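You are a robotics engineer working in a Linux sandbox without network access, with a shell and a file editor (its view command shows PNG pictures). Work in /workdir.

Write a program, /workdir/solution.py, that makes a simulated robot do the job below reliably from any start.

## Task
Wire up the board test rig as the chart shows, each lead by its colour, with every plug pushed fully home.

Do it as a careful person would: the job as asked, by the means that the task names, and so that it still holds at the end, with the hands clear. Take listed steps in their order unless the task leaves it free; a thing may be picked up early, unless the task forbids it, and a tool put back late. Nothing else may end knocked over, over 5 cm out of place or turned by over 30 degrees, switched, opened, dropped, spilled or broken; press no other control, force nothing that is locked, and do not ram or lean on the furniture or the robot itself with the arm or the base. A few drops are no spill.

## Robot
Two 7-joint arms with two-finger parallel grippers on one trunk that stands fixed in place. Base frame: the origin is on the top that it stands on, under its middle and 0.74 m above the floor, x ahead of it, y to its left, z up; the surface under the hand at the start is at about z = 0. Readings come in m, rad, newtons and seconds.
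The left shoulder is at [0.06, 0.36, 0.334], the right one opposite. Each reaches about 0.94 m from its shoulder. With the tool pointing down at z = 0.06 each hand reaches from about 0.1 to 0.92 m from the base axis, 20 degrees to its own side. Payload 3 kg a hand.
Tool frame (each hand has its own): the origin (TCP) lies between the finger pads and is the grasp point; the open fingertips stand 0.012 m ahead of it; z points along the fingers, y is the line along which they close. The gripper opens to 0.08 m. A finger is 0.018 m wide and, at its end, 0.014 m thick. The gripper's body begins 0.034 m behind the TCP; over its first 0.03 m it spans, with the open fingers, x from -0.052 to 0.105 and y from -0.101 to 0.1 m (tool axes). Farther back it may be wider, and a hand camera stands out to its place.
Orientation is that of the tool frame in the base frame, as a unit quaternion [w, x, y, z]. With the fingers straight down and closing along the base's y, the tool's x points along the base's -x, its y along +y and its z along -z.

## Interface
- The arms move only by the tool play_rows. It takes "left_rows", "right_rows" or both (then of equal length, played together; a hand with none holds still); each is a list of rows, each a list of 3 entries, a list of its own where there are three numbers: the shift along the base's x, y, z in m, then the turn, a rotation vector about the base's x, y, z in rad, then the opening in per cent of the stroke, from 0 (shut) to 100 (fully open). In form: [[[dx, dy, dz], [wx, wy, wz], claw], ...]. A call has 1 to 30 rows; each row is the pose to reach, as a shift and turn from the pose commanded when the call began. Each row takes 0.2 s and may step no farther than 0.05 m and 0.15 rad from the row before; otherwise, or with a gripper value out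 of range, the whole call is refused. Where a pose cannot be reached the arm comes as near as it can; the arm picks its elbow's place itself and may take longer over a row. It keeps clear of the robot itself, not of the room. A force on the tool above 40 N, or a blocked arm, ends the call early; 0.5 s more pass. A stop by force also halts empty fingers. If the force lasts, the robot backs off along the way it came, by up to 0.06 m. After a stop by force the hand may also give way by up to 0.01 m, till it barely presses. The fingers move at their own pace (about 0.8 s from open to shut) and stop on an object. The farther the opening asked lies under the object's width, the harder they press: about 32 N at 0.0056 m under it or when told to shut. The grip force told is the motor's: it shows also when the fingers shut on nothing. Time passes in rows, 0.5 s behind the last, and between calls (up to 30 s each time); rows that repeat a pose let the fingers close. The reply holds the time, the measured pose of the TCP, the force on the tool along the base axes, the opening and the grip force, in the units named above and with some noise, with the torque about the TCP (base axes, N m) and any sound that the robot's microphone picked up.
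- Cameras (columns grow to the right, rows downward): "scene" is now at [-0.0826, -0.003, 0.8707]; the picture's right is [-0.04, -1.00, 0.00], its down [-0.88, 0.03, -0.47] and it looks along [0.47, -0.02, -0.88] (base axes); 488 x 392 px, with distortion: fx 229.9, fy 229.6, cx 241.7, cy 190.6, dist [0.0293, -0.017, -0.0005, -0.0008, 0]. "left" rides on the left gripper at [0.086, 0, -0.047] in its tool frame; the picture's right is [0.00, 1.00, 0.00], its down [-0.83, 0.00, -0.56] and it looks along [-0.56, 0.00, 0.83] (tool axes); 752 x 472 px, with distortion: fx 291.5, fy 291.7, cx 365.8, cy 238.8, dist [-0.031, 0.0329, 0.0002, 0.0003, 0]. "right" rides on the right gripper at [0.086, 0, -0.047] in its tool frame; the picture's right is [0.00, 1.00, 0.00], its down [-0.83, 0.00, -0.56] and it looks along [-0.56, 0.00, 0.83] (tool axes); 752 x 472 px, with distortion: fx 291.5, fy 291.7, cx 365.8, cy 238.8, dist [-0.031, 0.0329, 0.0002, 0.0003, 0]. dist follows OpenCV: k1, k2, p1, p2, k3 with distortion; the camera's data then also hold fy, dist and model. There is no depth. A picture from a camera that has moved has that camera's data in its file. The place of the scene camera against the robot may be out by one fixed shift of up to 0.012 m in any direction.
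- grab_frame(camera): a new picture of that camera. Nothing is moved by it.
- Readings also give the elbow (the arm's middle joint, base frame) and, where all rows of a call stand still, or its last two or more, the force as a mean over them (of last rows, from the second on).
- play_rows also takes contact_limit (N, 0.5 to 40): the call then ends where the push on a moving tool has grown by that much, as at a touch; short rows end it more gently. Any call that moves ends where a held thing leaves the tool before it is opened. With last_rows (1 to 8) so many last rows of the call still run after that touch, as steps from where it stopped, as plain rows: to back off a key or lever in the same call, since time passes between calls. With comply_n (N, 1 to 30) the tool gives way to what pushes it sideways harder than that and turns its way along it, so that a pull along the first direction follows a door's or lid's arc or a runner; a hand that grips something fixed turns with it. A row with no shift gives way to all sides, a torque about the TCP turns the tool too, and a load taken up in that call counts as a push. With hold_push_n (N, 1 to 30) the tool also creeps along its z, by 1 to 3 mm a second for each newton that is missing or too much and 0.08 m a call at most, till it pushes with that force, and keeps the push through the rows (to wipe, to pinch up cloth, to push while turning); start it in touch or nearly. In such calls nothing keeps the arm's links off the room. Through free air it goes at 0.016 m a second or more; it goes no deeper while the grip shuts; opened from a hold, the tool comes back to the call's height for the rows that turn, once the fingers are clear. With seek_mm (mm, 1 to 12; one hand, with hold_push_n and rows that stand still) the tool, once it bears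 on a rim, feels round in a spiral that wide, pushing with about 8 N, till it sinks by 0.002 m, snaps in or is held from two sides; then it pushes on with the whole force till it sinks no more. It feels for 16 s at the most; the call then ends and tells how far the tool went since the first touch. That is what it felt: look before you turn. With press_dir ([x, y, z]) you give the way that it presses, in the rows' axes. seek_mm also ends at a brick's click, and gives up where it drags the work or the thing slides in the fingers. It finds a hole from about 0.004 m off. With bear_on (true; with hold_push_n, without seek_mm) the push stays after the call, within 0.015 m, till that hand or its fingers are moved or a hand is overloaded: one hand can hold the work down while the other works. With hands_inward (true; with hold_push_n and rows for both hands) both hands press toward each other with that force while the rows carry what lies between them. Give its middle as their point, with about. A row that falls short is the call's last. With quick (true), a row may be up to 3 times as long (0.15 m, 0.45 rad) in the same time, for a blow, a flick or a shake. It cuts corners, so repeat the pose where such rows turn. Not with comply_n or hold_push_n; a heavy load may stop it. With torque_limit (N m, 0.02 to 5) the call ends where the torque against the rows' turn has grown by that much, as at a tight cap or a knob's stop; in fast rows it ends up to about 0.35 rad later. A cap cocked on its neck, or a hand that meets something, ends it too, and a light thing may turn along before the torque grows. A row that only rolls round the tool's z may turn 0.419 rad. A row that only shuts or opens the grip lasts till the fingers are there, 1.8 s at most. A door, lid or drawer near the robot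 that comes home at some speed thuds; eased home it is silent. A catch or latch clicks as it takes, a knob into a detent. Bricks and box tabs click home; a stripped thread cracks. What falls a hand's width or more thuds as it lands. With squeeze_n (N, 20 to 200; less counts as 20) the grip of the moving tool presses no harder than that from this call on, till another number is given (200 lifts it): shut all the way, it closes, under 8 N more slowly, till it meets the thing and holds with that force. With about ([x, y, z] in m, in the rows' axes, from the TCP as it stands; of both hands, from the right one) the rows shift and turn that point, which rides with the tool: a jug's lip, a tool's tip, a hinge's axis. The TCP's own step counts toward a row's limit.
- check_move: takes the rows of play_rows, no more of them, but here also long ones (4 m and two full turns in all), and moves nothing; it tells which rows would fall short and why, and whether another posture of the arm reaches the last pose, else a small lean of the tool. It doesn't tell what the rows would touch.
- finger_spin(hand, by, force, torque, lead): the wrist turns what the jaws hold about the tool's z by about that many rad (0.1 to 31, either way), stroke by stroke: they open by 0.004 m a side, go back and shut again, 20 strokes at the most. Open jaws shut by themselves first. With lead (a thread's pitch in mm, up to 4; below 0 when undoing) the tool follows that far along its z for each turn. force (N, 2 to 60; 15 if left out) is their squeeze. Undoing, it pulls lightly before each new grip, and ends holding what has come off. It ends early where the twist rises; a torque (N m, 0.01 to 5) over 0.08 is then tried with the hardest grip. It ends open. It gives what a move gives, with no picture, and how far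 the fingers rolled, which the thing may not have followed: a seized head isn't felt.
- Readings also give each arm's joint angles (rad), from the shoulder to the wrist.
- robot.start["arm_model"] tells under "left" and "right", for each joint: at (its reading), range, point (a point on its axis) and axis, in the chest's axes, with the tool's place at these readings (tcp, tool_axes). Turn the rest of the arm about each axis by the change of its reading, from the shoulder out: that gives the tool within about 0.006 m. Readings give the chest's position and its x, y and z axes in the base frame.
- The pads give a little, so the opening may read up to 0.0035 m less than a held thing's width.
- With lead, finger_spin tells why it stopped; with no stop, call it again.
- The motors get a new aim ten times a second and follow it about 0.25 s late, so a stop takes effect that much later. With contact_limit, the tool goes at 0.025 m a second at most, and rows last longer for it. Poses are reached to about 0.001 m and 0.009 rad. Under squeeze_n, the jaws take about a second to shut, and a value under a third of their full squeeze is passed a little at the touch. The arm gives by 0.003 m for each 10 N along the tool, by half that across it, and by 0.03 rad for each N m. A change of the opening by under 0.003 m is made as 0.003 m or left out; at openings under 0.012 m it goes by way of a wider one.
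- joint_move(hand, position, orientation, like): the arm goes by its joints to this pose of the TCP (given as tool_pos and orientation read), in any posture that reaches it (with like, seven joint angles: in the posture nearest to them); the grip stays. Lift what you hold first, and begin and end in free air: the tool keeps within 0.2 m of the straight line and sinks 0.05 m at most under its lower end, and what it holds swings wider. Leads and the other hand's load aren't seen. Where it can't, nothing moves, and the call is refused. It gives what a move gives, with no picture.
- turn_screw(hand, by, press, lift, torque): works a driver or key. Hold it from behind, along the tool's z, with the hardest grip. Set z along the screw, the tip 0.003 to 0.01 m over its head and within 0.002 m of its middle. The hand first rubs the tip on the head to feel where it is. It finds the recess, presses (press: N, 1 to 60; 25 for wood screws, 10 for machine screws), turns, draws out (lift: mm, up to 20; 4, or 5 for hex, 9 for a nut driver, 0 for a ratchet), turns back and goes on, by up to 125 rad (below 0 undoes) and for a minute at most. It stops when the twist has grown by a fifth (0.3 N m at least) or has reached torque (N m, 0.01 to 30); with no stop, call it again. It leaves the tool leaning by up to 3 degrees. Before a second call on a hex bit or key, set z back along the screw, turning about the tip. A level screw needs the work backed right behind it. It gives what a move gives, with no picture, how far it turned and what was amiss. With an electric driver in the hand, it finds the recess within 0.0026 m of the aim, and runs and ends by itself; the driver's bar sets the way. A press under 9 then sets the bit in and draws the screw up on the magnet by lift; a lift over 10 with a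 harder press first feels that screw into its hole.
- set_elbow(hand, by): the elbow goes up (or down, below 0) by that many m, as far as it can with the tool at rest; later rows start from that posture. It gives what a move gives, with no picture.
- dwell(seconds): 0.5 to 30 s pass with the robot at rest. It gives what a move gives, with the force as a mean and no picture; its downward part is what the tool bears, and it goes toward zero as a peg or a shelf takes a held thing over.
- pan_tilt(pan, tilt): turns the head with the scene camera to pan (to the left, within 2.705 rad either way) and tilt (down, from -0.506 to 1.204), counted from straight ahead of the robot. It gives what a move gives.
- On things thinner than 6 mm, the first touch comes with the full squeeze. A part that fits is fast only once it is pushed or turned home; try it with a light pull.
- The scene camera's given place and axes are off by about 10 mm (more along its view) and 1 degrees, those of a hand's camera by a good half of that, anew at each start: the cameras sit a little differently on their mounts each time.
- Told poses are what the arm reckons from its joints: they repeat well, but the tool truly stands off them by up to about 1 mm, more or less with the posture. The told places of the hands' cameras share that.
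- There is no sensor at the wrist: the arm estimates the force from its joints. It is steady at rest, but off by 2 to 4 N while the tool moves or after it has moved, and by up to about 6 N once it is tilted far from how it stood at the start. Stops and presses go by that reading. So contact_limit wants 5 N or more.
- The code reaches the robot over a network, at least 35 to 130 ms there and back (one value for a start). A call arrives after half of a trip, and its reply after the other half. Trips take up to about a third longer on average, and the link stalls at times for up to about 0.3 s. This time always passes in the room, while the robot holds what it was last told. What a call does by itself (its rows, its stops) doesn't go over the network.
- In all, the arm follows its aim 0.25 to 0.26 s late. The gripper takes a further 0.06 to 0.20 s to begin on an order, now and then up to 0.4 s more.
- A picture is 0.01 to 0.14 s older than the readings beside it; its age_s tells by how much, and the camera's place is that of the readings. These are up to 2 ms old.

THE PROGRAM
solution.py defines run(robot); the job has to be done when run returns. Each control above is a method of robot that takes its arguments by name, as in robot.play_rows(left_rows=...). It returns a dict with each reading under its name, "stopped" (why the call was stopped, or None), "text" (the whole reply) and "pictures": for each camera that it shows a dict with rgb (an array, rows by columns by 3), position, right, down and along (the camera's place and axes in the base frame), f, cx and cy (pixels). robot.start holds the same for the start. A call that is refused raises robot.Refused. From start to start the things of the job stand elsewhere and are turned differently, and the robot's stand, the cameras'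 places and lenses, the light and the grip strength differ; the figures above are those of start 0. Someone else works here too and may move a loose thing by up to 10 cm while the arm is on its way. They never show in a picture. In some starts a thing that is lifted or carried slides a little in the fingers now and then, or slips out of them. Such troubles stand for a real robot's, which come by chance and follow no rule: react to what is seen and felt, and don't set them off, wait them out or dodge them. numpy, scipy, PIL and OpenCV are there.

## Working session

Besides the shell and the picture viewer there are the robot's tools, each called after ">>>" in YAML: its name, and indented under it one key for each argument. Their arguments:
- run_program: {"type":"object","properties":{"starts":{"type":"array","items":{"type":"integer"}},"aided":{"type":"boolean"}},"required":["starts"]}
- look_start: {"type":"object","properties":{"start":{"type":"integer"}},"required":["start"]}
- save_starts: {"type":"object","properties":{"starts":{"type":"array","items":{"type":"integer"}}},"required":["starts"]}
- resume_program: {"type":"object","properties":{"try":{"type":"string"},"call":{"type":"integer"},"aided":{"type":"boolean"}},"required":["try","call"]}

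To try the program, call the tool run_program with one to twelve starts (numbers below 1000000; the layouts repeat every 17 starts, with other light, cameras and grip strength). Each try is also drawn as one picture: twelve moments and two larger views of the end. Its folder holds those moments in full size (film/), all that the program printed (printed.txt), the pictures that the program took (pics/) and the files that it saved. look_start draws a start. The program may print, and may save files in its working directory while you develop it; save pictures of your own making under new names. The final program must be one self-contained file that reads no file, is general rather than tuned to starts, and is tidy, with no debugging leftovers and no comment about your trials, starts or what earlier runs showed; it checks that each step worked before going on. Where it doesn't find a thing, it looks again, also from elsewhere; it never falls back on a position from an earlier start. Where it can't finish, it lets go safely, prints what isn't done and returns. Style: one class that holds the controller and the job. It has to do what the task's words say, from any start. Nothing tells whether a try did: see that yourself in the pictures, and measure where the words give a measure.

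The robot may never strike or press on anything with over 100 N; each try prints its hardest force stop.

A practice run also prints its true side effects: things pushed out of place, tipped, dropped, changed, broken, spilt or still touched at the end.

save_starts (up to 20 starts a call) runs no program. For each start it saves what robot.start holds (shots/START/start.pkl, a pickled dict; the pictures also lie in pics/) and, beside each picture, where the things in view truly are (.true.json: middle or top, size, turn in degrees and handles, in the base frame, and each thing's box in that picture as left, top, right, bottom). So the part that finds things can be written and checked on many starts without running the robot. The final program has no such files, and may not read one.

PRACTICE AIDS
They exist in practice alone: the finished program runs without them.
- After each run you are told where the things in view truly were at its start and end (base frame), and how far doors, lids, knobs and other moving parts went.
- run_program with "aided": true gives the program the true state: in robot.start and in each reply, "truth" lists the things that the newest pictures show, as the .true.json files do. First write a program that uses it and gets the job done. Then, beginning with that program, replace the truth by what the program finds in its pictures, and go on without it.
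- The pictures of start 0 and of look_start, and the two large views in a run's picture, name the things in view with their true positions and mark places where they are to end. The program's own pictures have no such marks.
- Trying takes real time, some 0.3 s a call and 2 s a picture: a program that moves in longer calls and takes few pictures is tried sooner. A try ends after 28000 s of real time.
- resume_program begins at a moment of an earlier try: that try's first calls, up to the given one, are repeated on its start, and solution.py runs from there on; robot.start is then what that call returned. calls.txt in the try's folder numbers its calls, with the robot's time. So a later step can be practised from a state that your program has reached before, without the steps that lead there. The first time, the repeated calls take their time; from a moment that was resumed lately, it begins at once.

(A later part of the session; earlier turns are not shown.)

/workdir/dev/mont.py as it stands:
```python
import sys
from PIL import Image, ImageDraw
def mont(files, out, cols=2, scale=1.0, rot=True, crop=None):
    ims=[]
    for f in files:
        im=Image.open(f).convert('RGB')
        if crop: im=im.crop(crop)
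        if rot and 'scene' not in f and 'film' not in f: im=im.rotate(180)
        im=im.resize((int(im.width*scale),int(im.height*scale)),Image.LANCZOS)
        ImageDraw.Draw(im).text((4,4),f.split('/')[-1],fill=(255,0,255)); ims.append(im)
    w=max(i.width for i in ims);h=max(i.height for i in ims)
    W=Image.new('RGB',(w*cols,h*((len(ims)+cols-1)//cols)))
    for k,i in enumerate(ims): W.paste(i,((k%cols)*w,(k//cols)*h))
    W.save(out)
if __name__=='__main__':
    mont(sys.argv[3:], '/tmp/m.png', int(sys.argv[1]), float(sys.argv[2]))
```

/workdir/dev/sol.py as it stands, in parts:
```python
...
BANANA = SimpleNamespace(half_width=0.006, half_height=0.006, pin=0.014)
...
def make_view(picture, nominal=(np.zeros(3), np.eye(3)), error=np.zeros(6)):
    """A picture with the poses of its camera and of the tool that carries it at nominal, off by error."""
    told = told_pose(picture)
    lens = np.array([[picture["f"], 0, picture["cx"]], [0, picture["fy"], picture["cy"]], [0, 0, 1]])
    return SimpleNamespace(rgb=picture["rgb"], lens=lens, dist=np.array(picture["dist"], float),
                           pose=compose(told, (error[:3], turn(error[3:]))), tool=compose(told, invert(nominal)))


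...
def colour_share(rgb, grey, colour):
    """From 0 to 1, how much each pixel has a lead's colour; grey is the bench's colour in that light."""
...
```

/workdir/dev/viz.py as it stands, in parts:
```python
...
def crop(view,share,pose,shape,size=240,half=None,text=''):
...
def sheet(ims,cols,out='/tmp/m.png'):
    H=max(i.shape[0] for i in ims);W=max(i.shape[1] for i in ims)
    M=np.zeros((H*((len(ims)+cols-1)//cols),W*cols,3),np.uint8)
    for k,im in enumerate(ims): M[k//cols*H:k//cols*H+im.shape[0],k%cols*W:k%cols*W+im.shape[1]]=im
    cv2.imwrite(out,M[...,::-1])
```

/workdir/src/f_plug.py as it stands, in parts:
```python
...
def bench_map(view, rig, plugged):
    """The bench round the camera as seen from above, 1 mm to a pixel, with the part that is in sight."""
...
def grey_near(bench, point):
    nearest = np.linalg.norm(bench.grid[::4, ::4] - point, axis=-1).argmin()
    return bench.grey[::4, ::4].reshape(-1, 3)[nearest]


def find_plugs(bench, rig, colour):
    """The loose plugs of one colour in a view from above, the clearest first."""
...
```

```bash
cd /workdir; cut -c1-230 runs/006_start0/notes.txt | sed -n 1,135p; echo; cut -c1-200 runs/006_start2/notes.txt | head -30
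```

```text
   #1 play_ l t2 [0. 0. 0.] -> [545.9 332.9 281.5] F [ 0.  -0.  -0.1] g0.0 q    
   #2 joint l t4  -> [400.3 339.9 380.3] F [ 2.8 -1.8  0.1] g0.0 q [-0.1 -0.7  0.1  2.6  0.1  1.3 -0. ]   
   #3 play_ r t6 [0. 0. 0.] -> [ 571.1 -181.5  371.1] F [ 0.  0. -0.] g0.0 q    
   #4 joint r t7  -> [ 400.  -340.8  380. ] F [0.1 0.6 0.2] g0.0 q [-0.1 -0.7  0.1  2.6  0.1  1.2 -0. ]   
   #5 PIC 009_scene
   #6 joint r t8  -> [ 400.3 -340.5  380.1] F [0.4 0.7 0.2] g0.0 q [-0.1 -0.7  0.1  2.6  0.1  1.2 -0. ]   
> measure_rig ([456.9 -10.8   0. ] e[0. 0. 0.])
   #7 joint l t10  -> [381.4 228.4 277.5] F [-0.5 -0.5  2.5] g0.0 q [-0.2 -0.9  0.7  2.9  0.6  0.8 -0. ]   
   #8 joint l t12  -> [362.1 117.4 175.8] F [0.1 1.  0.8] g0.0 q [-0.4 -0.6  1.4  2.9  0.9  0.2  0.2]   
   #9 joint l t13  -> [356.6  89.4 150.1] F [-0.5  0.5  3.2] g0.0 q [-0.5 -0.5  1.7  2.8  1.   0.1  0.3]   
   #10 PIC 014_left
   #11 joint l t16  -> [384.4  -3.7 100.2] F [-0.3  0.   0.6] g0.0 q [-1.2 -0.5  2.2  2.5 -0.   0.2  1.4]   
   #12 PIC 016_left
   #13 joint l t20  -> [385.5 115.7 100.1] F [ 0.4 -1.6  1.1] g0.0 q [-0.9 -0.7  1.9  2.7  1.8  0.3 -0.9]   
   #14 PIC 018_left
   #15 joint l t22  -> [405.1  36.2  70.1] F [-0.8  0.7  0.6] g0.0 q [-1.2 -0.6  2.2  2.5  1.1  0.4  0. ]   
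   #16 PIC 020_left
   #17 play_ l t23 [ 0.   0.  64.9] -> [404.4  36.8 134.9] F [ 0.1  0.4 -0.1] g0.0 q    
= adjust ([469.2 -17.9   0. ] e[0.  0.  0.3], [ 3.1 -6.2 -3.1  0.1  7.9 -7.6])
= measure_rig [469.2 -17.9   0. ] e[0.  0.  0.3]
   #18 joint l t27  -> [387.5  94.6 177.1] F [ 1.  -0.9 -0.4] g0.0 q [-0.6 -0.3  1.3  2.6  0.5  0.7  0.3]   
   #19 joint l t29  -> [363.7 181.5 240.1] F [ 1.1 -2.4 -1.7] g0.0 q [ 0.1 -0.3  0.4  2.6  0.3  1.2  0.3]   
   #20 PIC 024_left
= look_down <black [426.2 335.7   5.5] yaw -24 c1.89> <black [409.2 297.1   5.6] yaw -24 c1.88> <red [385.4 215.4   6.1] yaw 31 c1.96> <red [407.  179.2   5.9] yaw 31 c1.96> <green [333.3  52.    5.4] yaw 31 c1.99> <green [353.9  
  truth []
   #21 joint l t35  -> [400.4 339.3 380.2] F [ 0.6 -1.7 -0.6] g0.0 q [-0.1 -0.7  0.1  2.6  0.1  1.3 -0. ]   
> measure_rig ([469.2 -17.9   0. ] e[0.  0.  0.3])
   #22 joint r t37  -> [ 387.1 -241.8  278.1] F [-0.1  0.   1.1] g0.0 q [-0.3 -0.9  0.7  2.9  0.7  0.8 -0.1]   
   #23 joint r t39  -> [ 373.4 -143.1  174.8] F [-3.  -0.7  0.4] g0.0 q [-0.4 -0.7  1.5  2.9  1.3  0.4 -0.1]   
   #24 joint r t40  -> [ 369.9 -118.3  150.4] F [-2.4 -0.5  1.3] g0.0 q [-0.6 -0.7  1.7  2.8  1.5  0.3 -0.1]   
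   #25 PIC 029_right
   #26 joint r t43  -> [371.1 -42.  100.2] F [-0.4 -1.2 -0.7] g0.0 q [-1.  -0.5  2.   2.7  0.4  0.2  1. ]   
   #27 PIC 031_right
   #28 joint r t47  -> [ 370.8 -161.8  100. ] F [-0.4 -0.6  0.5] g0.0 q [-1.  -0.4  2.   2.7  2.1  0.1 -1.3]   
   #29 PIC 033_right
   #30 joint r t49  -> [390.8 -81.8  70.3] F [-0.4  0.   0.3] g0.0 q [-1.1 -0.7  2.1  2.6  1.3  0.4 -0.1]   
   #31 PIC 035_right
   #32 play_ r t51 [ 0.   0.  64.7] -> [390.7 -82.3 135. ] F [-0.9  0.  -0.8] g0.0 q    
= adjust ([470.2 -17.7   0. ] e[0. 0. 0.], [  3.8   4.9   7.2 -13.    0.7 -13.2])
= measure_rig [470.2 -17.7   0. ] e[0. 0. 0.]
   #33 joint r t54  -> [ 380.7 -136.8  177. ] F [ 1.8 -0.2  0.4] g0.0 q [-0.4 -0.4  1.1  2.7  0.5  0.7  0.2]   
   #34 joint r t56  -> [ 365.4 -218.2  239.6] F [ 2.5  0.6 -1.3] g0.0 q [ 0.  -0.3  0.3  2.6  0.2  1.2  0.2]   
   #35 PIC 039_right
= look_down <green [355.6  18.4   5.8] yaw 35 c1.91> <green [334.9  52.9   5.9] yaw 31 c1.89> <yellow [362.1 -67.7   5.5] yaw 9 c1.96> <yellow [368.9 -32.8   5.5] yaw 14 c1.93> <white [ 424.1 -117.2    5.4] yaw 15 c1.93> <white [ 
  truth []
> next_step (black, 0)
> locate (black)
   #36 joint r t61  -> [ 399.9 -340.   380.6] F [ 1.2  0.  -0.8] g0.0 q [-0.1 -0.7  0.1  2.6  0.1  1.3 -0. ]   
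   #37 joint l t63  -> [435.2 319.6 187.9] F [ 0.  -1.6 -0.6] g0.0 q [ 0.2 -0.1 -0.1  2.6  0.   1.   0.1]   
   #38 joint l t64  -> [442.1 316.5 149.9] F [ 0.9 -1.4 -0.4] g0.0 q [ 0.2  0.  -0.1  2.5  0.1  0.9  0.1]   
   #39 PIC 043_left
= look_down <black [428.  337.8   5.8] yaw -24 c1.71> <black [410.4 298.9   7.3] yaw -25 c1.56> <red [385.  213.7   4.8] yaw 30 c1.99> <red [406.7 177.5   4.7] yaw 30 c1.98>
  truth []
= locate <black [428.  337.8   5.8] yaw -24 c1.71> <black [410.4 298.9   7.3] yaw -25 c1.56> <red [385.  213.7   4.8] yaw 30 c1.99> <red [406.7 177.5   4.7] yaw 30 c1.98>
= plan_plugging_grasp <back 21 skew 0.0 tilt 0.53>
> plug_in (<black [410.4 298.9   7.3] yaw -25 c1.56>, supply -, <back 21 skew 0.0 tilt 0.53>, arr)
> take (<black [410.4 298.9   7.3] yaw -25 c1.56>, <back 21 skew 0.0 tilt 0.53>)
   #40 joint l t68  -> [431.  311.9 145.7] F [ 2.1 -1.  -0.8] g0.0 q [-0.4 -0.1  0.6  2.7  0.2  0.6 -0.1]   
   #41 joint l t70  -> [420.3 308.1 141. ] F [ 0.2 -1.6  2.2] g0.0 q [-0.6 -0.2  0.9  2.9  0.8  0.3 -0.7]   
   #42 joint l t73  -> [403.7 301.7 135. ] F [1.5 1.1 2.6] g0.0 q [-0.4 -0.1  0.7  2.8  2.2  0.2 -2.3]   
   #43 play_ l t74 [  0.3   0.1 -78.9] -> [403.9 301.4  56.4] F [0.3 1.1 2.7] g20.9 q    
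   #44 PIC 048_left
= fit [423.  292.9   7.3] e[  2.5   0.1 -25. ] -> [420.1 290.5   4.2] e[  7.    1.1 -26.6] 32/62
   #45 play_ l t75 [ -2.6  -1.5 -24.3] -> [401.8 300.5  31.9] F [0.  0.2 3.3] g20.9 q    
   #46 play_ l t77 [ -0.5  -0.6 -15.8] -> [401.  300.3  15.6] F [-0.6 -0.3  3.2] g20.9 q    
   #47 play_ l t78 [0. 0. 0.] -> [400.9 300.2  15.6] F [-0.4 -0.3  3.2] g11.0 q    
= take [420.1 290.5   4.2] e[  7.    1.1 -26.6]
  truth [(array([429., 333.,   6.]), -24.0, 90), (array([412., 295.,   6.]), -24.0, 90)]
   #48 play_ l t79 [ 0.   0.  84.4] -> [400.7 300.2 101.1] F [ 0.7 -0.2  0.5] g11.0 q    
> aim (<black [410.4 298.9   7.3] yaw -25 c1.56>, supply -, [-13.9  -0.   19. ] e[-179.7  -29.7  179.9])
   #49 joint l t82  -> [400.2 288.9 100.8] F [-1.1  0.8  1.8] g11.0 q [ 0.6  0.  -0.4  2.7  2.8  0.1 -2.8]   
   #50 joint l t84  -> [398.7 278.2 100.2] F [0.1 0.2 1.1] g11.0 q [ 1.7  0.2 -1.3  2.7  2.7  0.2 -2.4]   
   #51 joint l t86  -> [397.6 256.4  99.2] F [-1.5  0.2  2.6] g11.0 q [ 2.   0.6 -1.3  2.7  2.5  0.2 -1.6]   
   #52 play_ l t87 [ 22.7   0.5 -21.6] -> [420.  257.6  77.6] F [0.3 0.7 2.2] g11.0 q    
   #53 PIC 057_left
= socket_offset [ 0.  -0.4  0.2]
= fit [441.5 257.3  67.9] e[-0.   0.3  0.5] -> [441.5 257.9  67.9] e[-0.3  0.3  0.5] 10/35
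= see_hold [-13.9   0.   19.1] e[-179.7  -29.7  179.9]
= aim ([467.9 238.7  40.2] e[0.  0.  0.3], [-13.9   0.   19.1] e[-179.7  -29.7  179.9])
  truth [(array([430., 332.,   6.]), -7.0, 90), (array([432., 258.,  68.]), 0.0, 90)]
> push_home (<black [410.4 298.9   7.3] yaw -25 c1.56>, [467.9 238.7  40.2] e[0.  0.  0.3], [-13.9   0.   19.1] e[-179.7  -29.7  179.9])
   #54 play_ l t89 [  3.4 -19.1  -3.7] -> [423.2 237.7  73.8] F [-0.5  0.8  2.1] g11.0 q    
   #55 play_ l t90 [  2.2   0.8 -23.9] -> [425.5 238.5  50. ] F [0.5 0.3 3.6] g11.0 q    
   #56 play_ l t91 [ 1.9  0.1 -0.1] -> [427.1 239.5  49.9] F [-0.   0.6  2.8] g11.0 q    
   #57 play_ l t94 [10.5  0.1  0. ] -> [437.6 238.9  49.7] F [-2.4  0.4  0.2] g11.0 q    
   #58 play_ l t97 [9.8 0.  0. ] -> [445.6 239.1  49.8] F [-9.2 -0.7  1.3] g11.0 q  snap  
   #59 play_ l t99 [0. 0. 0.] -> [445.5 239.1  49.6] F [-1.3 -0.   1.8] g21.1 q    
   #60 play_ l t100 [-12.   -0.1  30. ] -> [435.9 239.1  79.9] F [ 0.2 -0.4  0.6] g21.1 q    
   #61 play_ l t101 [ 0.   0.  55.1] -> [435.3 239.5 135.5] F [ 1.   0.6 -0.4] g21.1 q    
> next_step (black, 0)
> locate (black)
   #62 joint l t103  -> [436.5 252.8 137.5] F [ 1.5 -1.2  0.7] g21.1 q [ 2.1  0.5 -1.5  2.8  1.6  0.3 -0.8]   
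   #63 joint l t104  -> [440.  292.6 144.8] F [ 0.9 -2.3 -0.1] g21.1 q [ 1.9  0.8 -1.6  2.6  1.1  1.  -0.6]   
   #64 joint l t106  -> [442.1 318.1 149.8] F [ 0.4 -2.3  0.3] g21.1 q [ 1.6  0.8 -1.5  2.5  0.8  1.2 -0.5]   
   #65 PIC 069_left
= look_down <black [428.1 331.5   5.9] yaw 4 c1.69> <red [385.1 213.4   4.6] yaw 30 c1.99> <red [406.7 177.5   4.7] yaw 31 c1.98>
  truth []
= locate <black [428.1 331.5   5.9] yaw 4 c1.69> <red [385.1 213.4   4.6] yaw 30 c1.99> <red [406.7 177.5   4.7] yaw 31 c1.98>
= plan_plugging_grasp <back 21 skew 0.0 tilt 0.33>
> plug_in (<black [428.1 331.5   5.9] yaw 4 c1.69>, jig BAT-, <back 21 skew 0.0 tilt 0.33>, arr)
> take (<black [428.1 331.5   5.9] yaw 4 c1.69>, <back 21 skew 0.0 tilt 0.33>)
   #66 joint l t109  -> [429.5 326.  141.3] F [-0.1 -3.1  1. ] g21.1 q [ 1.9  0.9 -1.6  2.7  1.2  0.9 -0.7]   
   #67 joint l t110  -> [421.  331.2 135.4] F [ 0.6 -1.9  0.6] g21.1 q [ 2.1  0.9 -1.6  2.9  1.7  0.7 -0.9]   
   #68 play_ l t112 [  0.1  -0.2 -80. ] -> [421.  331.   54.5] F [0.4 0.1 0.8] g21.1 q    
   #69 PIC 073_left
= fit [442.1 332.3   5.9] e[0.1 0.1 3.5] -> [443.  330.    5.7] e[ 1.3 -1.4  0.6] 35/63
   #70 play_ l t113 [  1.   -1.2 -23.1] -> [422.  329.8  31.6] F [0.3 0.  2. ] g21.1 q    
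   #71 play_ l t114 [  0.   -0.  -16.2] -> [422.  329.4  15.5] F [ 0.1 -0.2  1.5] g21.1 q    
   #72 play_ l t116 [0. 0. 0.] -> [422.  329.4  15.5] F [ 0.2 -0.3  1.5] g11.2 q    
= take [443.  330.    5.7] e[ 1.3 -1.4  0.6]
  truth [(array([431., 331.,   6.]), 3.0, 90), (array([458., 239.,  40.]), 0.0, 90)]
   #73 play_ l t117 [ 0.   0.  84.5] -> [421.4 329.7 100.2] F [-0.5 -0.5  1.2] g11.2 q    
> aim (<black [428.1 331.5   5.9] yaw 4 c1.69>, jig BAT-, [-16.9   0.   15.8] e[-179.8  -18.8  179.9])
   #74 joint l t118  -> [410.1 182.6 100.1] F [0.2 0.9 0.6] g11.2 q [ 2.2  0.9 -1.3  2.7  1.7  0.6 -0.5]   
   #75 joint l t120  -> [398.4  35.4  99.3] F [ 1.3 -0.6  1.2] g11.2 q [ 2.3  0.9 -1.2  2.5  1.4  0.5 -0. ]   
   #76 play_ l t121 [ 23.5   0.5 -21.8] -> [422.4  36.6  77.4] F [-0.3 -0.5  2.2] g11.2 q    
   #77 PIC 081_left
= socket_offset [ 0.  -0.4 -0.1]
= fit [443.3  36.7  68. ] e[ 0.2 -0.1  0.4] -> [443.3  36.8  67.8] e[-0.  -0.1  0.4] 11/19
= see_hold [-16.8   0.   15.9] e[-179.8  -18.8  179.9]
= aim ([469.1  17.7  39.9] e[0.  0.  0.3], [-16.8   0.   15.9] e[-179.8  -18.8  179.9])
  truth [(array([432.,  37.,  68.]), 0.0, 90), (array([458., 239.,  40.]), 0.0, 90)]
> push_home (<black [428.1 331.5   5.9] yaw 4 c1.69>, [469.1  17.7  39.9] e[0.  0.  0.3], [-16.8   0.   15.9] e[-179.8  -18.8  179.9])
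   #78 play_ l t122 [  2.6 -19.1  -3.9] -> [424.4  17.4  73.5] F [0.4 1.1 0.5] g11.2 q    
   #79 play_ l t124 [  2.6   0.1 -24. ] -> [427.7  17.8  49.8] F [0.  0.1 1.3] g11.2 q    
   #80 play_ l t125 [ 1.3 -0.2 -0.3] -> [428.7  16.8  48.8] F [0.2 0.3 0.9] g11.2 q    
   #81 play_ l t128 [10.5  0.1  0. ] -> [438.9  17.4  49.5] F [-2.6  1.8  0.9] g11.2 q    
   #82 play_ l t130 [10.1  0.1  0. ] -> [446.8  17.6  49.6] F [-9.2  2.5  3.1] g11.2 q    
   #83 play_ l t132 [2.2 0.  0. ] -> [448.8  17.6  49.7] F [-10.    2.4   3.6] g11.0 q  snap  
   #84 play_ l t134 [0. 0. 0.] -> [448.8  17.6  49.7] F [-0.8 -0.4  1.7] g21.1 q    
   #85 play_ l t135 [-12.   -0.1  30. ] -> [439.3  17.7  79.7] F [-0.5 -0.2 -1.1] g21.1 q    
   #86 play_ l t136 [ 0.   0.  55.3] -> [439.5  16.8 134.8] F [-0.5 -0.7  0.3] g21.1 q    
> next_step (red, 0)
> locate (red)
   #87 joint l t138  -> [442.7 196.2 150. ] F [-0.2 -1.6 -1.3] g21.1 q [ 1.7  0.5 -1.4  2.4  0.7  1.1 -0.1]   

   #1 play_ l t2 [0. 0. 0.] -> [597.6 246.8 281.5] F [ 0. -0. -0.] g0.0 q    
   #2 joint l t4  -> [399.6 340.  380.3] F [ 2.  -2.5  0.1] g0.0 q [-0.1 -0.7  0.1  2.6  0.1  1.3 -0. ]   
   #3 play_ r t6 [0. 0. 0.] -> [ 528.2 -308.8  331.2] F [-0.1  0.   0. ] g0.0 q    
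   #4 joint r t8  -> [ 399.7 -340.8  380. ] F [ 1.7 -0.5 -0.3] g0.0 q [-0.1 -0.7  0.1  2.6  0.1  1.2 -0. ]   
   #5 PIC 009_scene
   #6 joint r t8  -> [ 400.  -340.6  379.9] F [ 1.8 -0.6 -0.4] g0.0 q [-0.1 -0.7  0.1  2.6  0.1  1.3 -0. ]   
> measure_rig ([470.8 -66.8   0. ] e[0. 0. 0.])
   #7 joint l t10  -> [385.  186.7 265.4] F [-1.4 -3.2  0. ] g0.0 q [-0.1 -0.7  0.7  2.9  0.5  0.7  0.2]   
   #8 joint l t13  -> [370.4  33.2 150.1] F [ 1.7 -2.9  1.8] g0.0 q [-0.7 -0.5  1.8  2.7  0.5  0.1  0.7]   
   #9 PIC 013_left
   #10 joint l t15  -> [380.8 -51.3  99.6] F [-0.1 -0.9  0.6] g0.0 q [-1.2 -0.5  2.3  2.4  0.   0.3  1.4]   
   #11 PIC 015_left
   #12 joint l t17  -> [380.6  69.7  99.6] F [ 1.8 -3.9  2. ] g0.0 q [-1.4 -0.3  2.1  2.8 -0.4 -0.2  0.9]   
   #13 PIC 017_left
   #14 joint l t19  -> [393.8  15.8  80.3] F [ 0.2 -1.6  0.5] g0.0 q [-1.6 -0.4  2.5  2.6  0.2  0.1  0.6]   
   #15 joint l t20  -> [400.6 -10.9  69.6] F [ 0.1 -2.7  2.2] g0.0 q [-1.5 -0.5  2.5  2.4  0.5  0.2  0.5]   
   #16 PIC 020_left
   #17 play_ l t22 [ 0.   0.  65.4] -> [400.2 -10.4 135.1] F [ 0.2 -4.4 -0.3] g0.0 q    
= adjust ([470.4 -68.1   0. ] e[0.  0.  0.2], [ 2.5 -2.6 -0.2 -3.  -0.1 -4.1])
= measure_rig [470.4 -68.1   0. ] e[0.  0.  0.2]
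   #18 joint l t25  -> [364.9 131.9 240.3] F [ 1.3 -1.8 -0.3] g0.0 q [-1.8  0.3  2.4  2.5 -0.   1.1  0.6]   
   #19 PIC 023_left
= look_down <black [306.5 120.3   5.9] yaw 1 c1.83> <black [304.2  78.8   6.5] yaw -5 c1.58> <red [408.4 100.9   6.1] yaw 15 c1.93> <red [397.9 141.6   6.3] yaw 15 c1.91> <green [404.1  49.3   5.9] ya
  truth []
   #20 joint l t31  -> [400.8 242.5 321.8] F [-0.3 -2.4  1.8] g0.0 q [-2.2  0.6  2.6  2.5 -0.2  1.2  0.5]  STOP stopped (left hand): the arm was blocked (forearm on something outside); the commanded p
Traceback (most recent call last):
  File "solution.py", line 1117, in run
    try: w.run()
         ~~~~~^^
  File "solution.py", line 1032, in run
```

View /workdir/runs/006_start0/film.png

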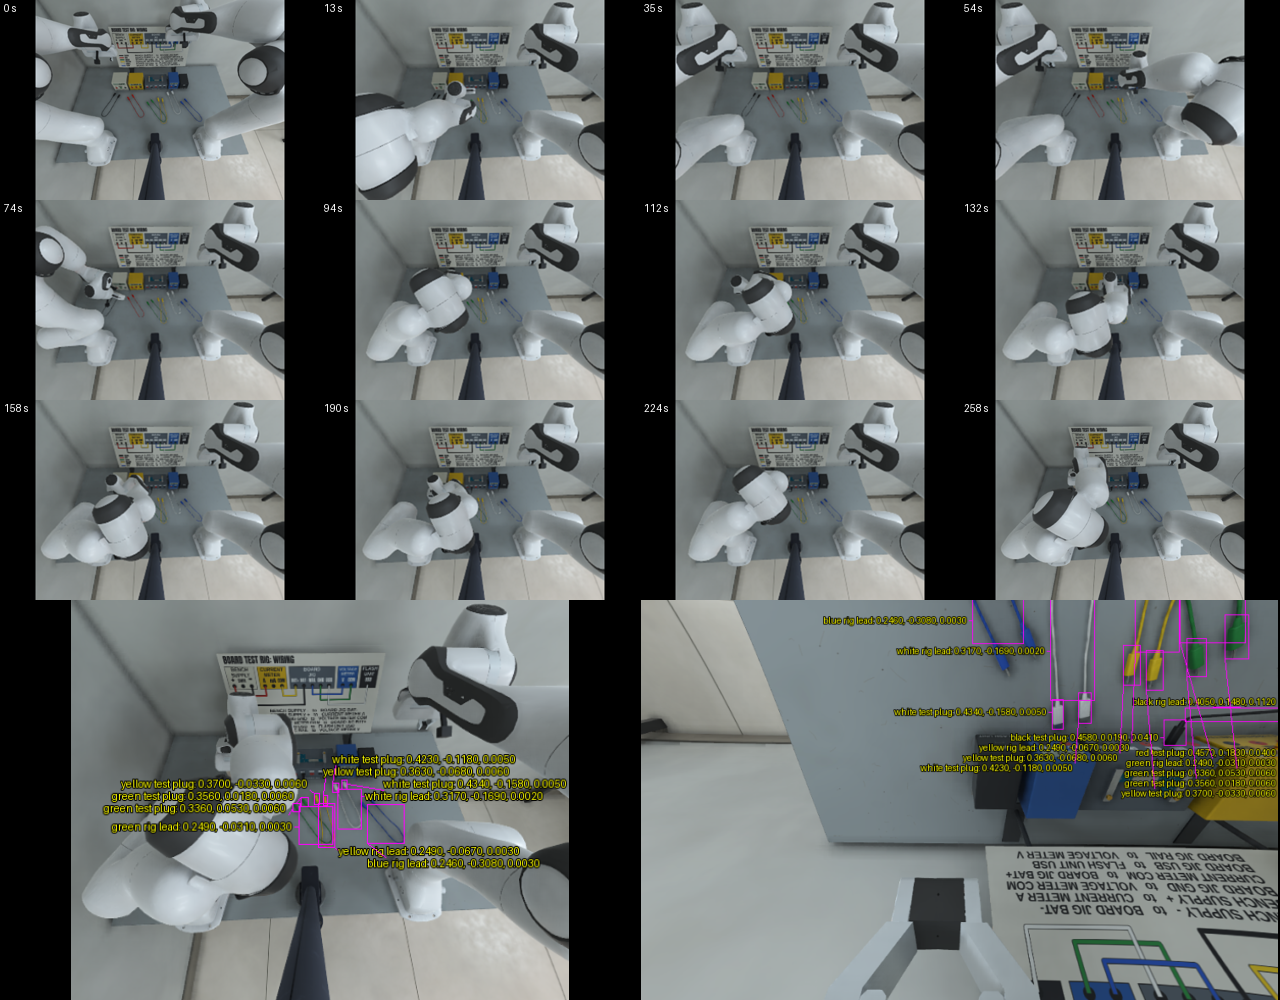

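```bash
cd /workdir; cut -c1-200 runs/006_start0/notes.txt | sed -n 136,215p | grep -v '^= locate\|^> locate\|^> take\|^> push\|^> aim'; ls runs/006_start0/pics | grep png | tail -8
```

```text
   #88 PIC 092_left
= look_down <red [406.9 178.    5.8] yaw 33 c1.90> <red [384.8 214.3   6.6] yaw 31 c1.69> <green [333.   50.9   5.4] yaw 31 c1.90> <green [353.8  16.3   5.4] yaw 34 c1.87>
  truth []
= plan_plugging_grasp <back 21 skew 0.0 tilt 0.35>
> plug_in (<red [406.9 178.    5.8] yaw 33 c1.90>, current meter A, <back 21 skew 0.0 tilt 0.35>, arr)
   #89 joint l t141  -> [414.6 181.6 140.2] F [ 0.3 -1.5  0.5] g21.1 q [ 2.2  0.8 -1.5  2.7  1.1  0.8  0.1]   
   #90 joint l t142  -> [400.7 174.3 134.9] F [ 0.  -1.3  1.4] g21.1 q [ 2.4  0.9 -1.5  2.7  1.2  0.6  0.4]   
   #91 play_ l t144 [  0.3  -0.1 -79.3] -> [401.2 174.5  55. ] F [-0.7  0.1  2.1] g21.1 q    
   #92 PIC 096_left
= fit [418.7 185.5   5.8] e[-1.5  0.1 32.6] -> [419.9 185.2   5.9] e[-0.7 -1.8 32.3] 55/63
   #93 play_ l t145 [  1.   -0.5 -23.4] -> [402.3 173.6  32.3] F [-1.2 -0.4  1.6] g21.1 q    
   #94 play_ l t146 [ -0.1   0.4 -16.7] -> [402.1 174.2  15.7] F [-0.3 -0.7  0.3] g21.1 q    
   #95 play_ l t148 [0. 0. 0.] -> [402.1 174.3  15.7] F [-0.4 -0.5  0.5] g11.0 q    
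= take [419.9 185.2   5.9] e[-0.7 -1.8 32.3]
  truth [(array([388., 215.,   6.]), 31.0, 90), (array([409., 179.,   6.]), 32.0, 90)]
   #96 play_ l t149 [ 0.   0.  84.3] -> [401.7 174.  100. ] F [-0.4 -0.4  0.5] g11.0 q    
   #97 joint l t152  -> [398.2 164.6  99.9] F [-0.9  1.8  0.5] g11.0 q [ 2.3  0.8 -1.3  2.7  1.7  0.5 -0.5]   
   #98 play_ l t153 [ 23.2   0.3 -22.2] -> [421.8 164.9  77.4] F [-0.9  0.5  1.5] g11.0 q    
   #99 PIC 103_left
= socket_offset [ 0.  -0.4  0. ]
= fit [442.7 164.9  67.5] e[-0.3  0.1  0.4] -> [442.6 164.9  67.1] e[-0.5  0.1  0.4] 16/20
= see_hold None
   #100 play_ l t154 [-0.6 36.   0.3] -> [420.6 201.3  78. ] F [-1.1 -1.   0.8] g11.0 q    
   #101 PIC 105_left
= fit [441.4 201.5  68.2] e[0.2 0.  0.3] -> [441.3 201.5  67.8] e[-0.2  0.   0.3] 16/20
= see_hold None
   #102 play_ l t156 [  1.  -68.4  -0.3] -> [422.3 133.   77.5] F [0.3 0.3 0.7] g11.0 q    
   #103 PIC 107_left
= fit [443.2 133.   68. ] e[-0.2  0.1 -0.1] -> [443.1 133.   67.6] e[-0.5  0.1 -0.1] 16/20
= see_hold None
   #104 play_ l t158 [-1.2 99.9  0.2] -> [420.4 232.5  77.6] F [-0.3 -2.9  2.1] g11.0 q    
   #105 PIC 109_left
= fit [441.2 232.5  68. ] e[0.2 0.1 0.6] -> [441.1 232.7  67.1] e[-0.2  0.1  0.6] 16/20
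= see_hold None
= aim ([468.2 182.7  40. ] e[0.  0.  0.3], [-16.2  -0.   16.4] e[-179.8  -20.5  179.9])
  truth [(array([396., 227.,   6.]), 4.0, 90), (array([429., 233.,  68.]), 1.0, 92)]
   #106 play_ l t159 [  3.9 -50.   -3.9] -> [424.3 182.2  73.8] F [0.1 0.6 0.9] g11.0 q    
   #107 play_ l t160 [  2.    0.3 -24.1] -> [426.4 183.2  49.5] F [ 0.5 -1.3  2.7] g11.0 q    
   #108 play_ l t162 [ 1.9 -0.7  0.2] -> [428.6 182.3  49.3] F [-0.2 -1.1  1.3] g11.0 q    
   #109 play_ l t164 [10.5  0.1  0. ] -> [438.5 182.5  48.6] F [-2.3 -0.3 -0.9] g11.0 q    
   #110 play_ l t167 [9.9 0.  0. ] -> [445.3 182.4  48.9] F [-13.9   0.2  -0.3] g11.0 q    
   #111 play_ l t169 [3.1 0.  0. ] -> [448.5 182.3  49.1] F [-14.6   0.7  -1.1] g11.0 q  snap  
   #112 play_ l t171 [0. 0. 0.] -> [448.5 182.3  49.1] F [-0.9 -0.6  0.6] g21.1 q    
   #113 play_ l t172 [-12.   -0.1  30. ] -> [440.4 182.1  79.7] F [ 0.2 -0.8  1.1] g21.1 q    
   #114 play_ l t173 [ 0.   0.  55.3] -> [439.8 182.3 134.7] F [-1.4  0.3 -0.3] g21.1 q    
> next_step (red, 0)
   #115 joint l t175  -> [442.4 194.1 146.8] F [-1.1 -1.8 -1.3] g21.1 q [ 1.9  0.8 -1.5  2.5  0.9  1.1 -0.3]   
   #116 joint l t176  -> [442.7 196.1 149.7] F [-1.2 -2.1 -1.3] g21.1 q [ 1.8  0.7 -1.4  2.4  0.8  1.3 -0.3]   
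   #117 PIC 121_left
= look_down <red [401.  233.5   6.2] yaw 23 c1.63> <green [333.3  51.    5.2] yaw 31 c1.88> <green [354.   16.4   5.2] yaw 35 c1.88>
  truth []
= plan_plugging_grasp None
= plan_plugging_grasp None
= plan_fetching_grasp <back 8 skew -0.3 tilt 0.00>
> fetch (<red [401.  233.5   6.2] yaw 23 c1.63>, <back 8 skew -0.3 tilt 0.00>, {})
= free_spot [367.9 245.3   0. ]
   #118 joint l t179  -> [406.8 235.5 134.8] F [ 0.7 -1.7  0.4] g21.1 q [ 2.1  1.  -1.6  2.7  1.3  1.1 -0.4]   
   #119 play_ l t181 [ -0.3   0.4 -78.8] -> [406.4 236.6  56.1] F [-0.1 -0.7  2.4] g26.2 q    
   #120 PIC 124_left
= fit [413.9 239.1   6.2] e[ 1.   0.2 23.4] -> [414.3 238.3   6.5] e[-8.  -2.2 23.8] 55/65
   #121 play_ l t182 [  0.6  -1.5 -24.1] -> [406.6 235.2  31.6] F [ 0.  -1.   1.7] g26.2 q    
   #122 play_ l t183 [  0.4  -0.1 -15.6] -> [407.3 235.1  16.8] F [-0.2 -0.9  1.2] g26.2 q    
   #123 play_ l t185 [0. 0. 0.] -> [407.1 235.1  16.6] F [-0.3 -1.   1.3] g11.0 q    
= take [414.3 238.3   6.5] e[-8.  -2.2 23.8]
  truth [(array([404., 234.,   6.]), 23.0, 90), (array([457., 183.,  40.]), 0.0, 91)]
   #124 play_ l t186 [-39.2   0.   20. ] -> [367.5 235.3  36.4] F [ 1.  -1.5  0.4] g11.0 q    
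   #125 joint l t187  -> [368.3 245.2  36.7] F [-0.5 -1.6 -0.4] g11.0 q [ 2.   1.  -1.2  2.7  1.6  0.9 -0.7]   
   #126 play_ l t188 [ -0.4   0.1 -20.1] -> [367.2 245.6  16.4] F [-8.9 -5.8 24.7] g11.0 q    
   #127 play_ l t190 [0. 0. 0.] -> [367.3 245.6  16.4] F [ 0.4 -2.   1.3] g18.9 q    
   #128 play_ l t191 [  0.    0.  118.6] -> [368.1 245.8 128.7] F [ 12.1  -1.6 -23. ] g18.9 q    
> next_step (red, 1)
   #129 joint l t193  -> [431.  245.6 145.3] F [ -2.8  -1.9 -15.8] g18.9 q [ 1.8  0.9 -1.5  2.4  0.9  1.4 -0.4]   
123_left.png
125_left.png
128_left.png
141_left.png
145_left.png
156_left.png
162_left.png
169_left.png
```

```bash
cd /workdir; ls runs/006_start0/pics | grep png | tr '\n' ' '; cut -c1-160 runs/006_start0/notes.txt | sed -n 216,250p | grep -v '^= locate\|^> locate\|^> take\|^> push\|^> aim'; cd runs/006_start0/pics; python3 /workdir/dev/mont.py 2 0.9 $(ls *left.png | tail -n 9 | head -6)
```

```text
000_left.png 000_right.png 000_scene.png 006_scene.png 012_left.png 014_left.png 017_left.png 019_left.png 024_left.png 031_right.png 033_right.png 036_right.png 038_right.png 043_right.png 048_left.png 055_left.png 066_left.png 081_left.png 086_left.png 095_left.png 108_left.png 113_left.png 121_left.png 123_left.png 125_left.png 128_left.png 141_left.png 145_left.png 156_left.png 162_left.png 169_left.png    #130 PIC 134_left
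= look_down <red [372.9 257.2   6.7] yaw 28 c1.90> <green [333.2  51.1   5.1] yaw 30 c1.84>
  truth []
= plan_plugging_grasp <back 21 skew 0.0 tilt 0.55>
> plug_in (<red [372.9 257.2   6.7] yaw 28 c1.90>, supply +, <back 21 skew 0.0 tilt 0.55>, arr)
   #131 joint l t196  -> [403.7 249.2 139.2] F [ 2.2 -2.7 -5.2] g18.9 q [ 2.2  1.  -1.6  2.7  1.2  1.  -0.3]   
   #132 joint l t197  -> [376.4 253.1 132.4] F [  6.9  -3.1 -13.4] g19.6 q [ 2.4  0.9 -1.5  2.9  1.4  0.4  0. ]   
   #133 joint l t199  -> [367.7 253.4 129.6] F [  9.5  -2.7 -17.7] g20.0 q [ 2.   0.4 -1.1  2.7  2.2 -0.3 -0.7]   
   #134 play_ l t201 [ -1.    0.6 -73.5] -> [365.8 254.9  60.9] F [ 0.1 -0.6  1. ] g22.0 q    
   #135 PIC 139_left
= fit [385.3 263.7   6.7] e[-0.2  0.1 27.5] -> [386.9 262.5   5.7] e[-0.3 -0.9 26.2] 50/62
   #136 play_ l t202 [  2.2  -1.7 -28.8] -> [368.  253.3  32.1] F [-1.  -0.2  1.9] g22.0 q    
   #137 play_ l t204 [  0.   -0.1 -16. ] -> [367.5 252.7  16.3] F [-0.7 -0.3  2.5] g22.0 q    
   #138 play_ l t205 [0. 0. 0.] -> [367.5 252.8  16.5] F [-0.6 -0.1  2.5] g11.0 q    
= take [386.9 262.5   5.7] e[-0.3 -0.9 26.2]
  truth [(array([376., 258.,   6.]), 27.0, 90), (array([457., 183.,  40.]), 0.0, 91)]
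   #139 play_ l t206 [ 0.   0.  83.5] -> [368.2 253.1 100.4] F [-0.4 -0.9 -0.6] g11.0 q    
   #140 joint l t208  -> [398.2 289.   99.4] F [  0.9 -10.9  -3.8] g11.2 q [ 2.   0.6 -1.3  2.8  2.5  0.3 -1.6]   
   #141 play_ l t209 [ 21.8   3.9 -20.9] -> [418.3 297.   79. ] F [-0.9 -0.8  2.2] g11.0 q    
   #142 PIC 146_left
= socket_offset [ 0.  -0.4  0.1]
= fit [440.2 296.8  68.6] e[-0.1  0.   0.4] -> [440.1 296.6  68.1] e[0.2 0.  0.4] 23/36
= see_hold [-12.6  -0.   20.6] e[-179.8  -31.5  179.9]
= aim ([467.6 310.7  40.1] e[0.  0.  0.3], [-12.6  -0.   20.6] e[-179.8  -31.5  179.9])
  truth [(array([428., 297.,  68.]), 1.0, 90), (array([457., 183.,  40.]), 0.0, 91)]
   #143 play_ l t210 [ 4.7 13.6 -3.9] -> [424.4 306.2  74.9] F [  0.1 -10.8  -0.1] g11.2 q    
   #144 play_ l t212 [  0.6   4.4 -23.8] -> [424.7 312.9  51.5] F [ 0.  -4.   2.6] g11.0 q    
   #145 play_ l t213 [ 2.3 -2.3 -0.4] -> [426.6 311.7  51.1] F [-1.1 -1.2  2. ] g11.0 q    
   #146 play_ l t216 [10.5  0.1  0. ] -> [435.7 311.7  51.3] F [-5.4 -5.1  2.6] g11.0 q    
   #147 play_ l t218 [9.9 0.  0. ] -> [444.2 311.1  51.1] F [-12.4  -6.6  -1.4] g11.0 q    
   #148 play_ l t220 [2.9 0.  0. ] -> [447.3 311.   51. ] F [-12.4  -7.3   1.1] g11.0 q    
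```

View /tmp/m.png

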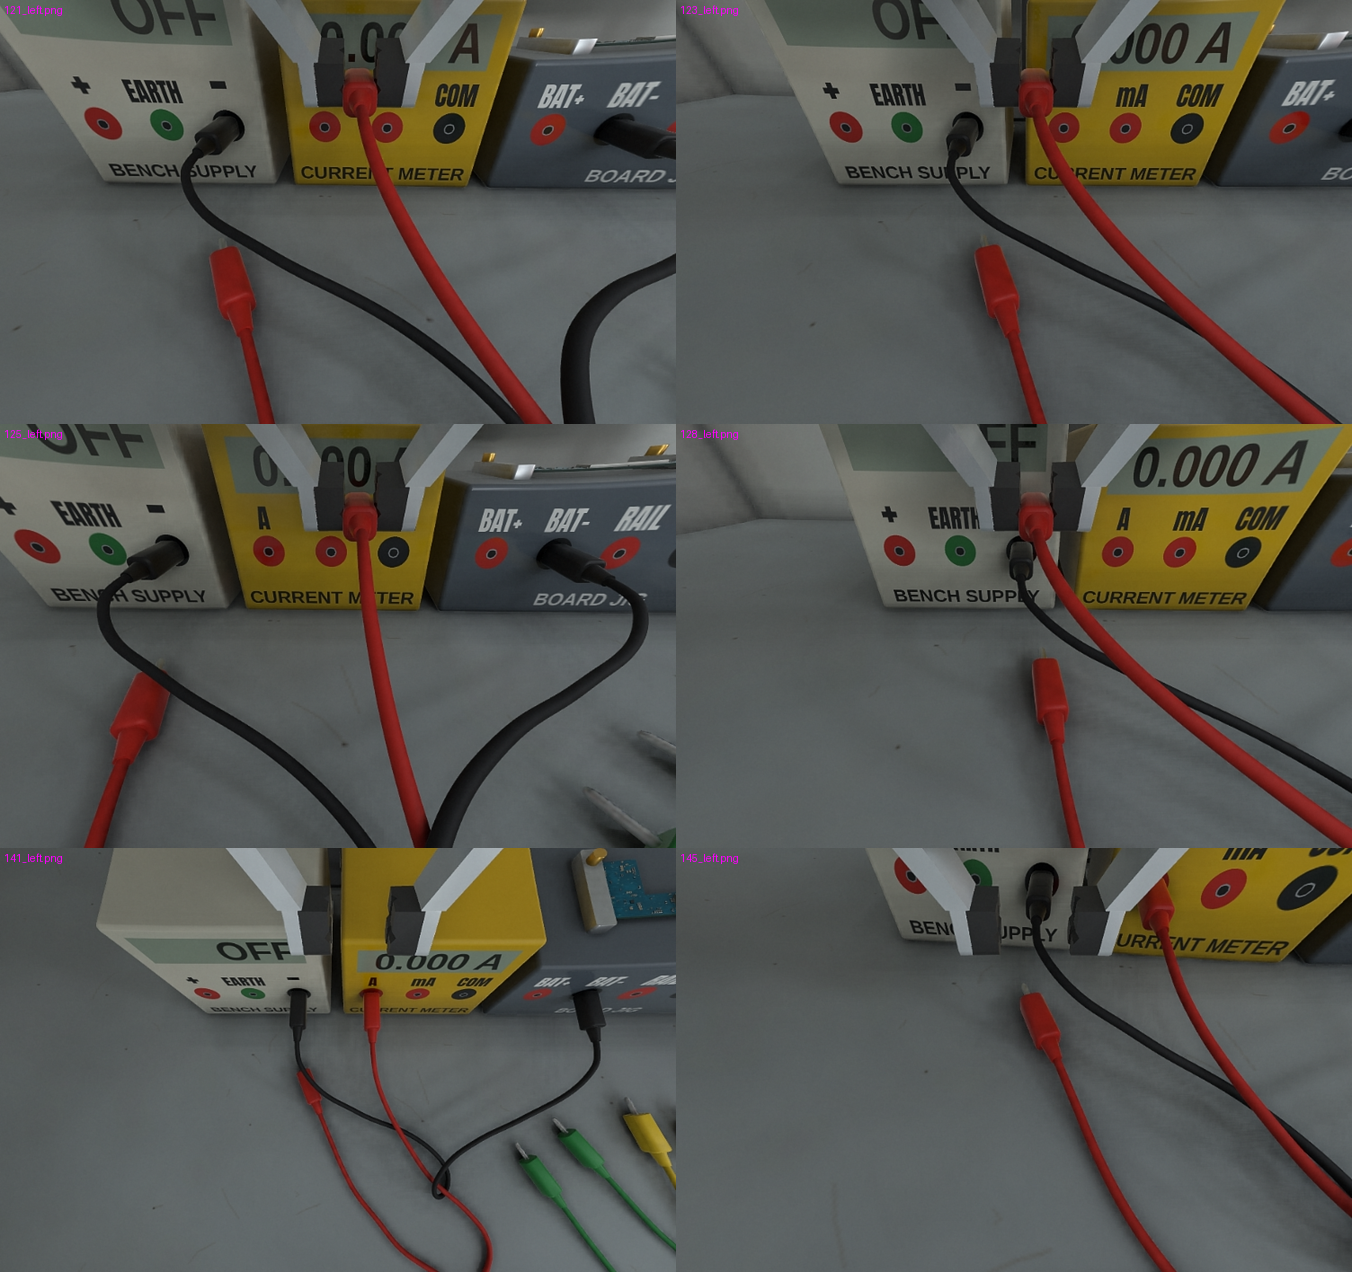

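```bash
cd /workdir/runs/006_start0/pics; python3 /workdir/dev/mont.py 2 0.9 156_left.png 162_left.png 169_left.png ../film/$(ls ../film | sed -n 11p); ls ../film; sed -n 250,275p ../notes.txt | cut -c1-170
```

```text
00_0s.png
01_13s.png
02_35s.png
03_54s.png
04_74s.png
05_94s.png
06_112s.png
07_132s.png
08_158s.png
09_190s.png
10_224s.png
11_258s.png
   #148 play_ l t220 [2.9 0.  0. ] -> [447.3 311.   51. ] F [-12.4  -7.3   1.1] g11.0 q    
   #149 play_ l t221 [1.5 0.  0. ] -> [448.6 310.8  51. ] F [-12.5  -7.4  -1.6] g11.0 q  snap  
   #150 play_ l t224 [0. 0. 0.] -> [448.6 310.8  51. ] F [-1.9 -0.8  1.6] g21.1 q    
   #151 play_ l t225 [-12.   -0.1  30. ] -> [438.6 310.   80.1] F [-2.3 -6.1 -6.3] g22.2 q    
   #152 play_ l t227 [ 0.   0.  54.9] -> [435.9 298.2 102.3] F [-2.8 -4.9 -8.4] g25.3 q   STOP stopped in row 2 (left hand): the force on the tool passed its limit at 68 
> next_step (green, 0)
> locate (green)
   #153 play_ l t228 [ 0.   0.  32.7] -> [433.5 289.6 111.1] F [ -2.1  -4.7 -10.5] g22.0 q   STOP stopped in row 2 (left hand): the force on the tool passed its limit at 
   #154 joint l t230  -> [422.9 221.7 121.6] F [ 1.2  3.1 -2.5] g24.4 q [ 2.2  0.8 -1.4  2.8  1.5  0.5 -0.6]   
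   #155 joint l t232  -> [423.3 173.3 109. ] F [-0.1  9.4 -6.2] g17.2 q [ 2.1  0.8 -1.4  2.6  1.3  0.8 -0.4]  STOP stopped (left hand): the force on the tool passed its l
!! locate RuntimeError('stopped (left hand): the force on the tool passed its limit at 44 N (the readings are from after the stop); the commanded pose is now the measured
!! next_step RuntimeError('stopped (left hand): the force on the tool passed its limit at 44 N (the readings are from after the stop); the commanded pose is now the measu
> let_go ()
   #156 play_ l t233 [ 0.  0. 26.] -> [421.7 178.9 129.2] F [ -0.2  24.8 -24.8] g16.7 q    
> next_step (green, 1)
> locate (green)
   #157 joint l t234  -> [418.8 183.6 127.3] F [  0.8  13.4 -13.4] g18.7 q [ 2.2  0.8 -1.5  2.6  1.2  0.9 -0.3]  STOP stopped (left hand): the force on the tool passed it
!! locate RuntimeError('stopped (left hand): the force on the tool passed its limit at 46 N (the readings are from after the stop); the commanded pose is now the measured
!! next_step RuntimeError('stopped (left hand): the force on the tool passed its limit at 46 N (the readings are from after the stop); the commanded pose is now the measu
> let_go ()
> next_step (green, 2)
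> locate (green)
   #158 joint l t235  -> [408.4 188.5 137.6] F [  2.5  14.6 -19.2] g13.6 q [ 2.2  0.9 -1.6  2.6  1.1  1.  -0.3]  STOP stopped (left hand): the force on the tool passed it
!! locate RuntimeError('stopped (left hand): the force on the tool passed its limit at 56 N (the readings are from after the stop); the commanded pose is now the measured
!! next_step RuntimeError('stopped (left hand): the force on the tool passed its limit at 56 N (the readings are from after the stop); the commanded pose is now the measu
> let_go ()
```

View /tmp/m.png

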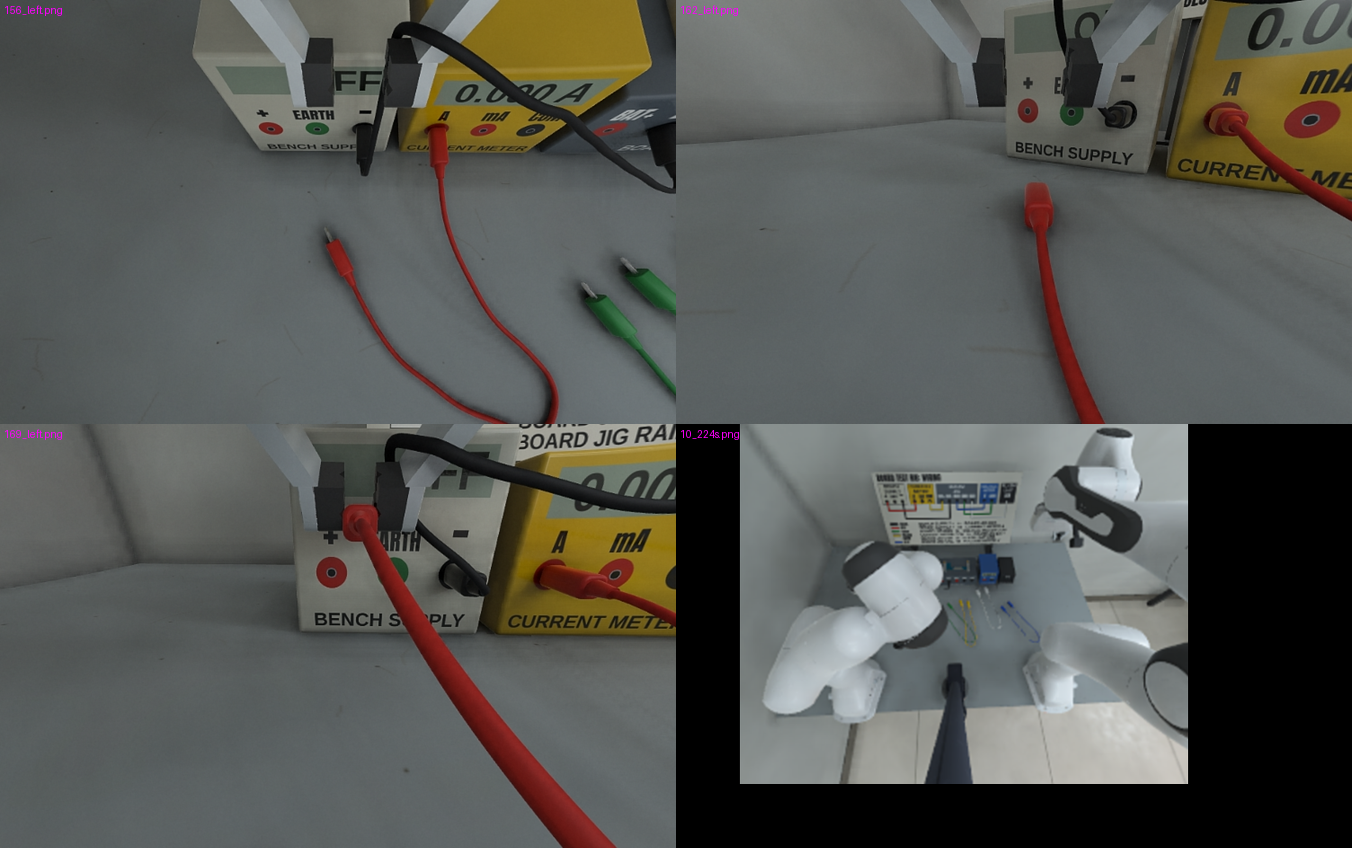

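```bash
cd /workdir; cat >> dev/viz.py <<'EOF'
import pickle,glob,os
np.set_printoptions(precision=1,suppress=True,linewidth=200)
def load(run):
    d=glob.glob(f'/workdir/runs/{run}')[0]; D=pickle.load(open(d+'/log.pkl','rb'))
    files=[f for f in sorted(glob.glob(d+'/pics/*.png'),key=lambda f:int(os.path.basename(f).split('_')[0])) if not os.path.basename(f).startswith('000')]
    pics=[l for l in D['log'] if l['f']=='pic']; D['file']={p['n']:f for p,f in zip(pics,files)}; D['pics']={p['n']:p for p in pics}
    return D
def getview(D,n):
    p=D['pics'][n]; pic=dict(p['pic'],rgb=cv2.imread(D['file'][n])[...,::-1].copy()); h=p['cam']
    return make_view(pic,D['nominal'][h],D['error'][h]) if h!='scene' else make_view(pic)
def getbench(D,n,plugged=()):
    rig=D['rigs'][D['pics'][n]['cam']]; return bench_map(getview(D,n),rig,plugged),rig
EOF
cat > dev/pics.py <<'EOF'
import sys; sys.path.insert(0,'/workdir/dev')
from viz import *
from mont import mont
D=load(sys.argv[1]); mont([D['file'][int(n)] for n in sys.argv[4:]],'/tmp/m.png',int(sys.argv[2]),float(sys.argv[3]))
EOF
cat > /tmp/t6.py <<'EOF'
import sys; sys.path.insert(0,'/workdir/dev')
from viz import *
D=load('006_start0'); ims=[]
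for n in (39,65):
    b,rig=getbench(D,n)
    for p in find_plugs(b,rig,'black')[:2]: ims.append(crop(b.view,colour_share(b.view.rgb,grey_near(b,p.middle),'black'),p.pose,BANANA,text=f'{n} {p.clarity:.2f}'))
for l in D['log']:
    if l['f']=='fit_plug' and l['n'] in (44,69,53,77,99,135):
        v=getview(D,l['n']); c='black' if l['n']<80 else 'red'
        ims.append(crop(v,colour_share(v.rgb,b.tint,c),l['ret'][0],BANANA,text=str(l['n']),half=50 if l['n'] in(53,77,99) else None))
sheet(ims[:2]+ims[2:3]+ims[-6:],3)
EOF
python3 /tmp/t6.py
```

```text
(no output)
```

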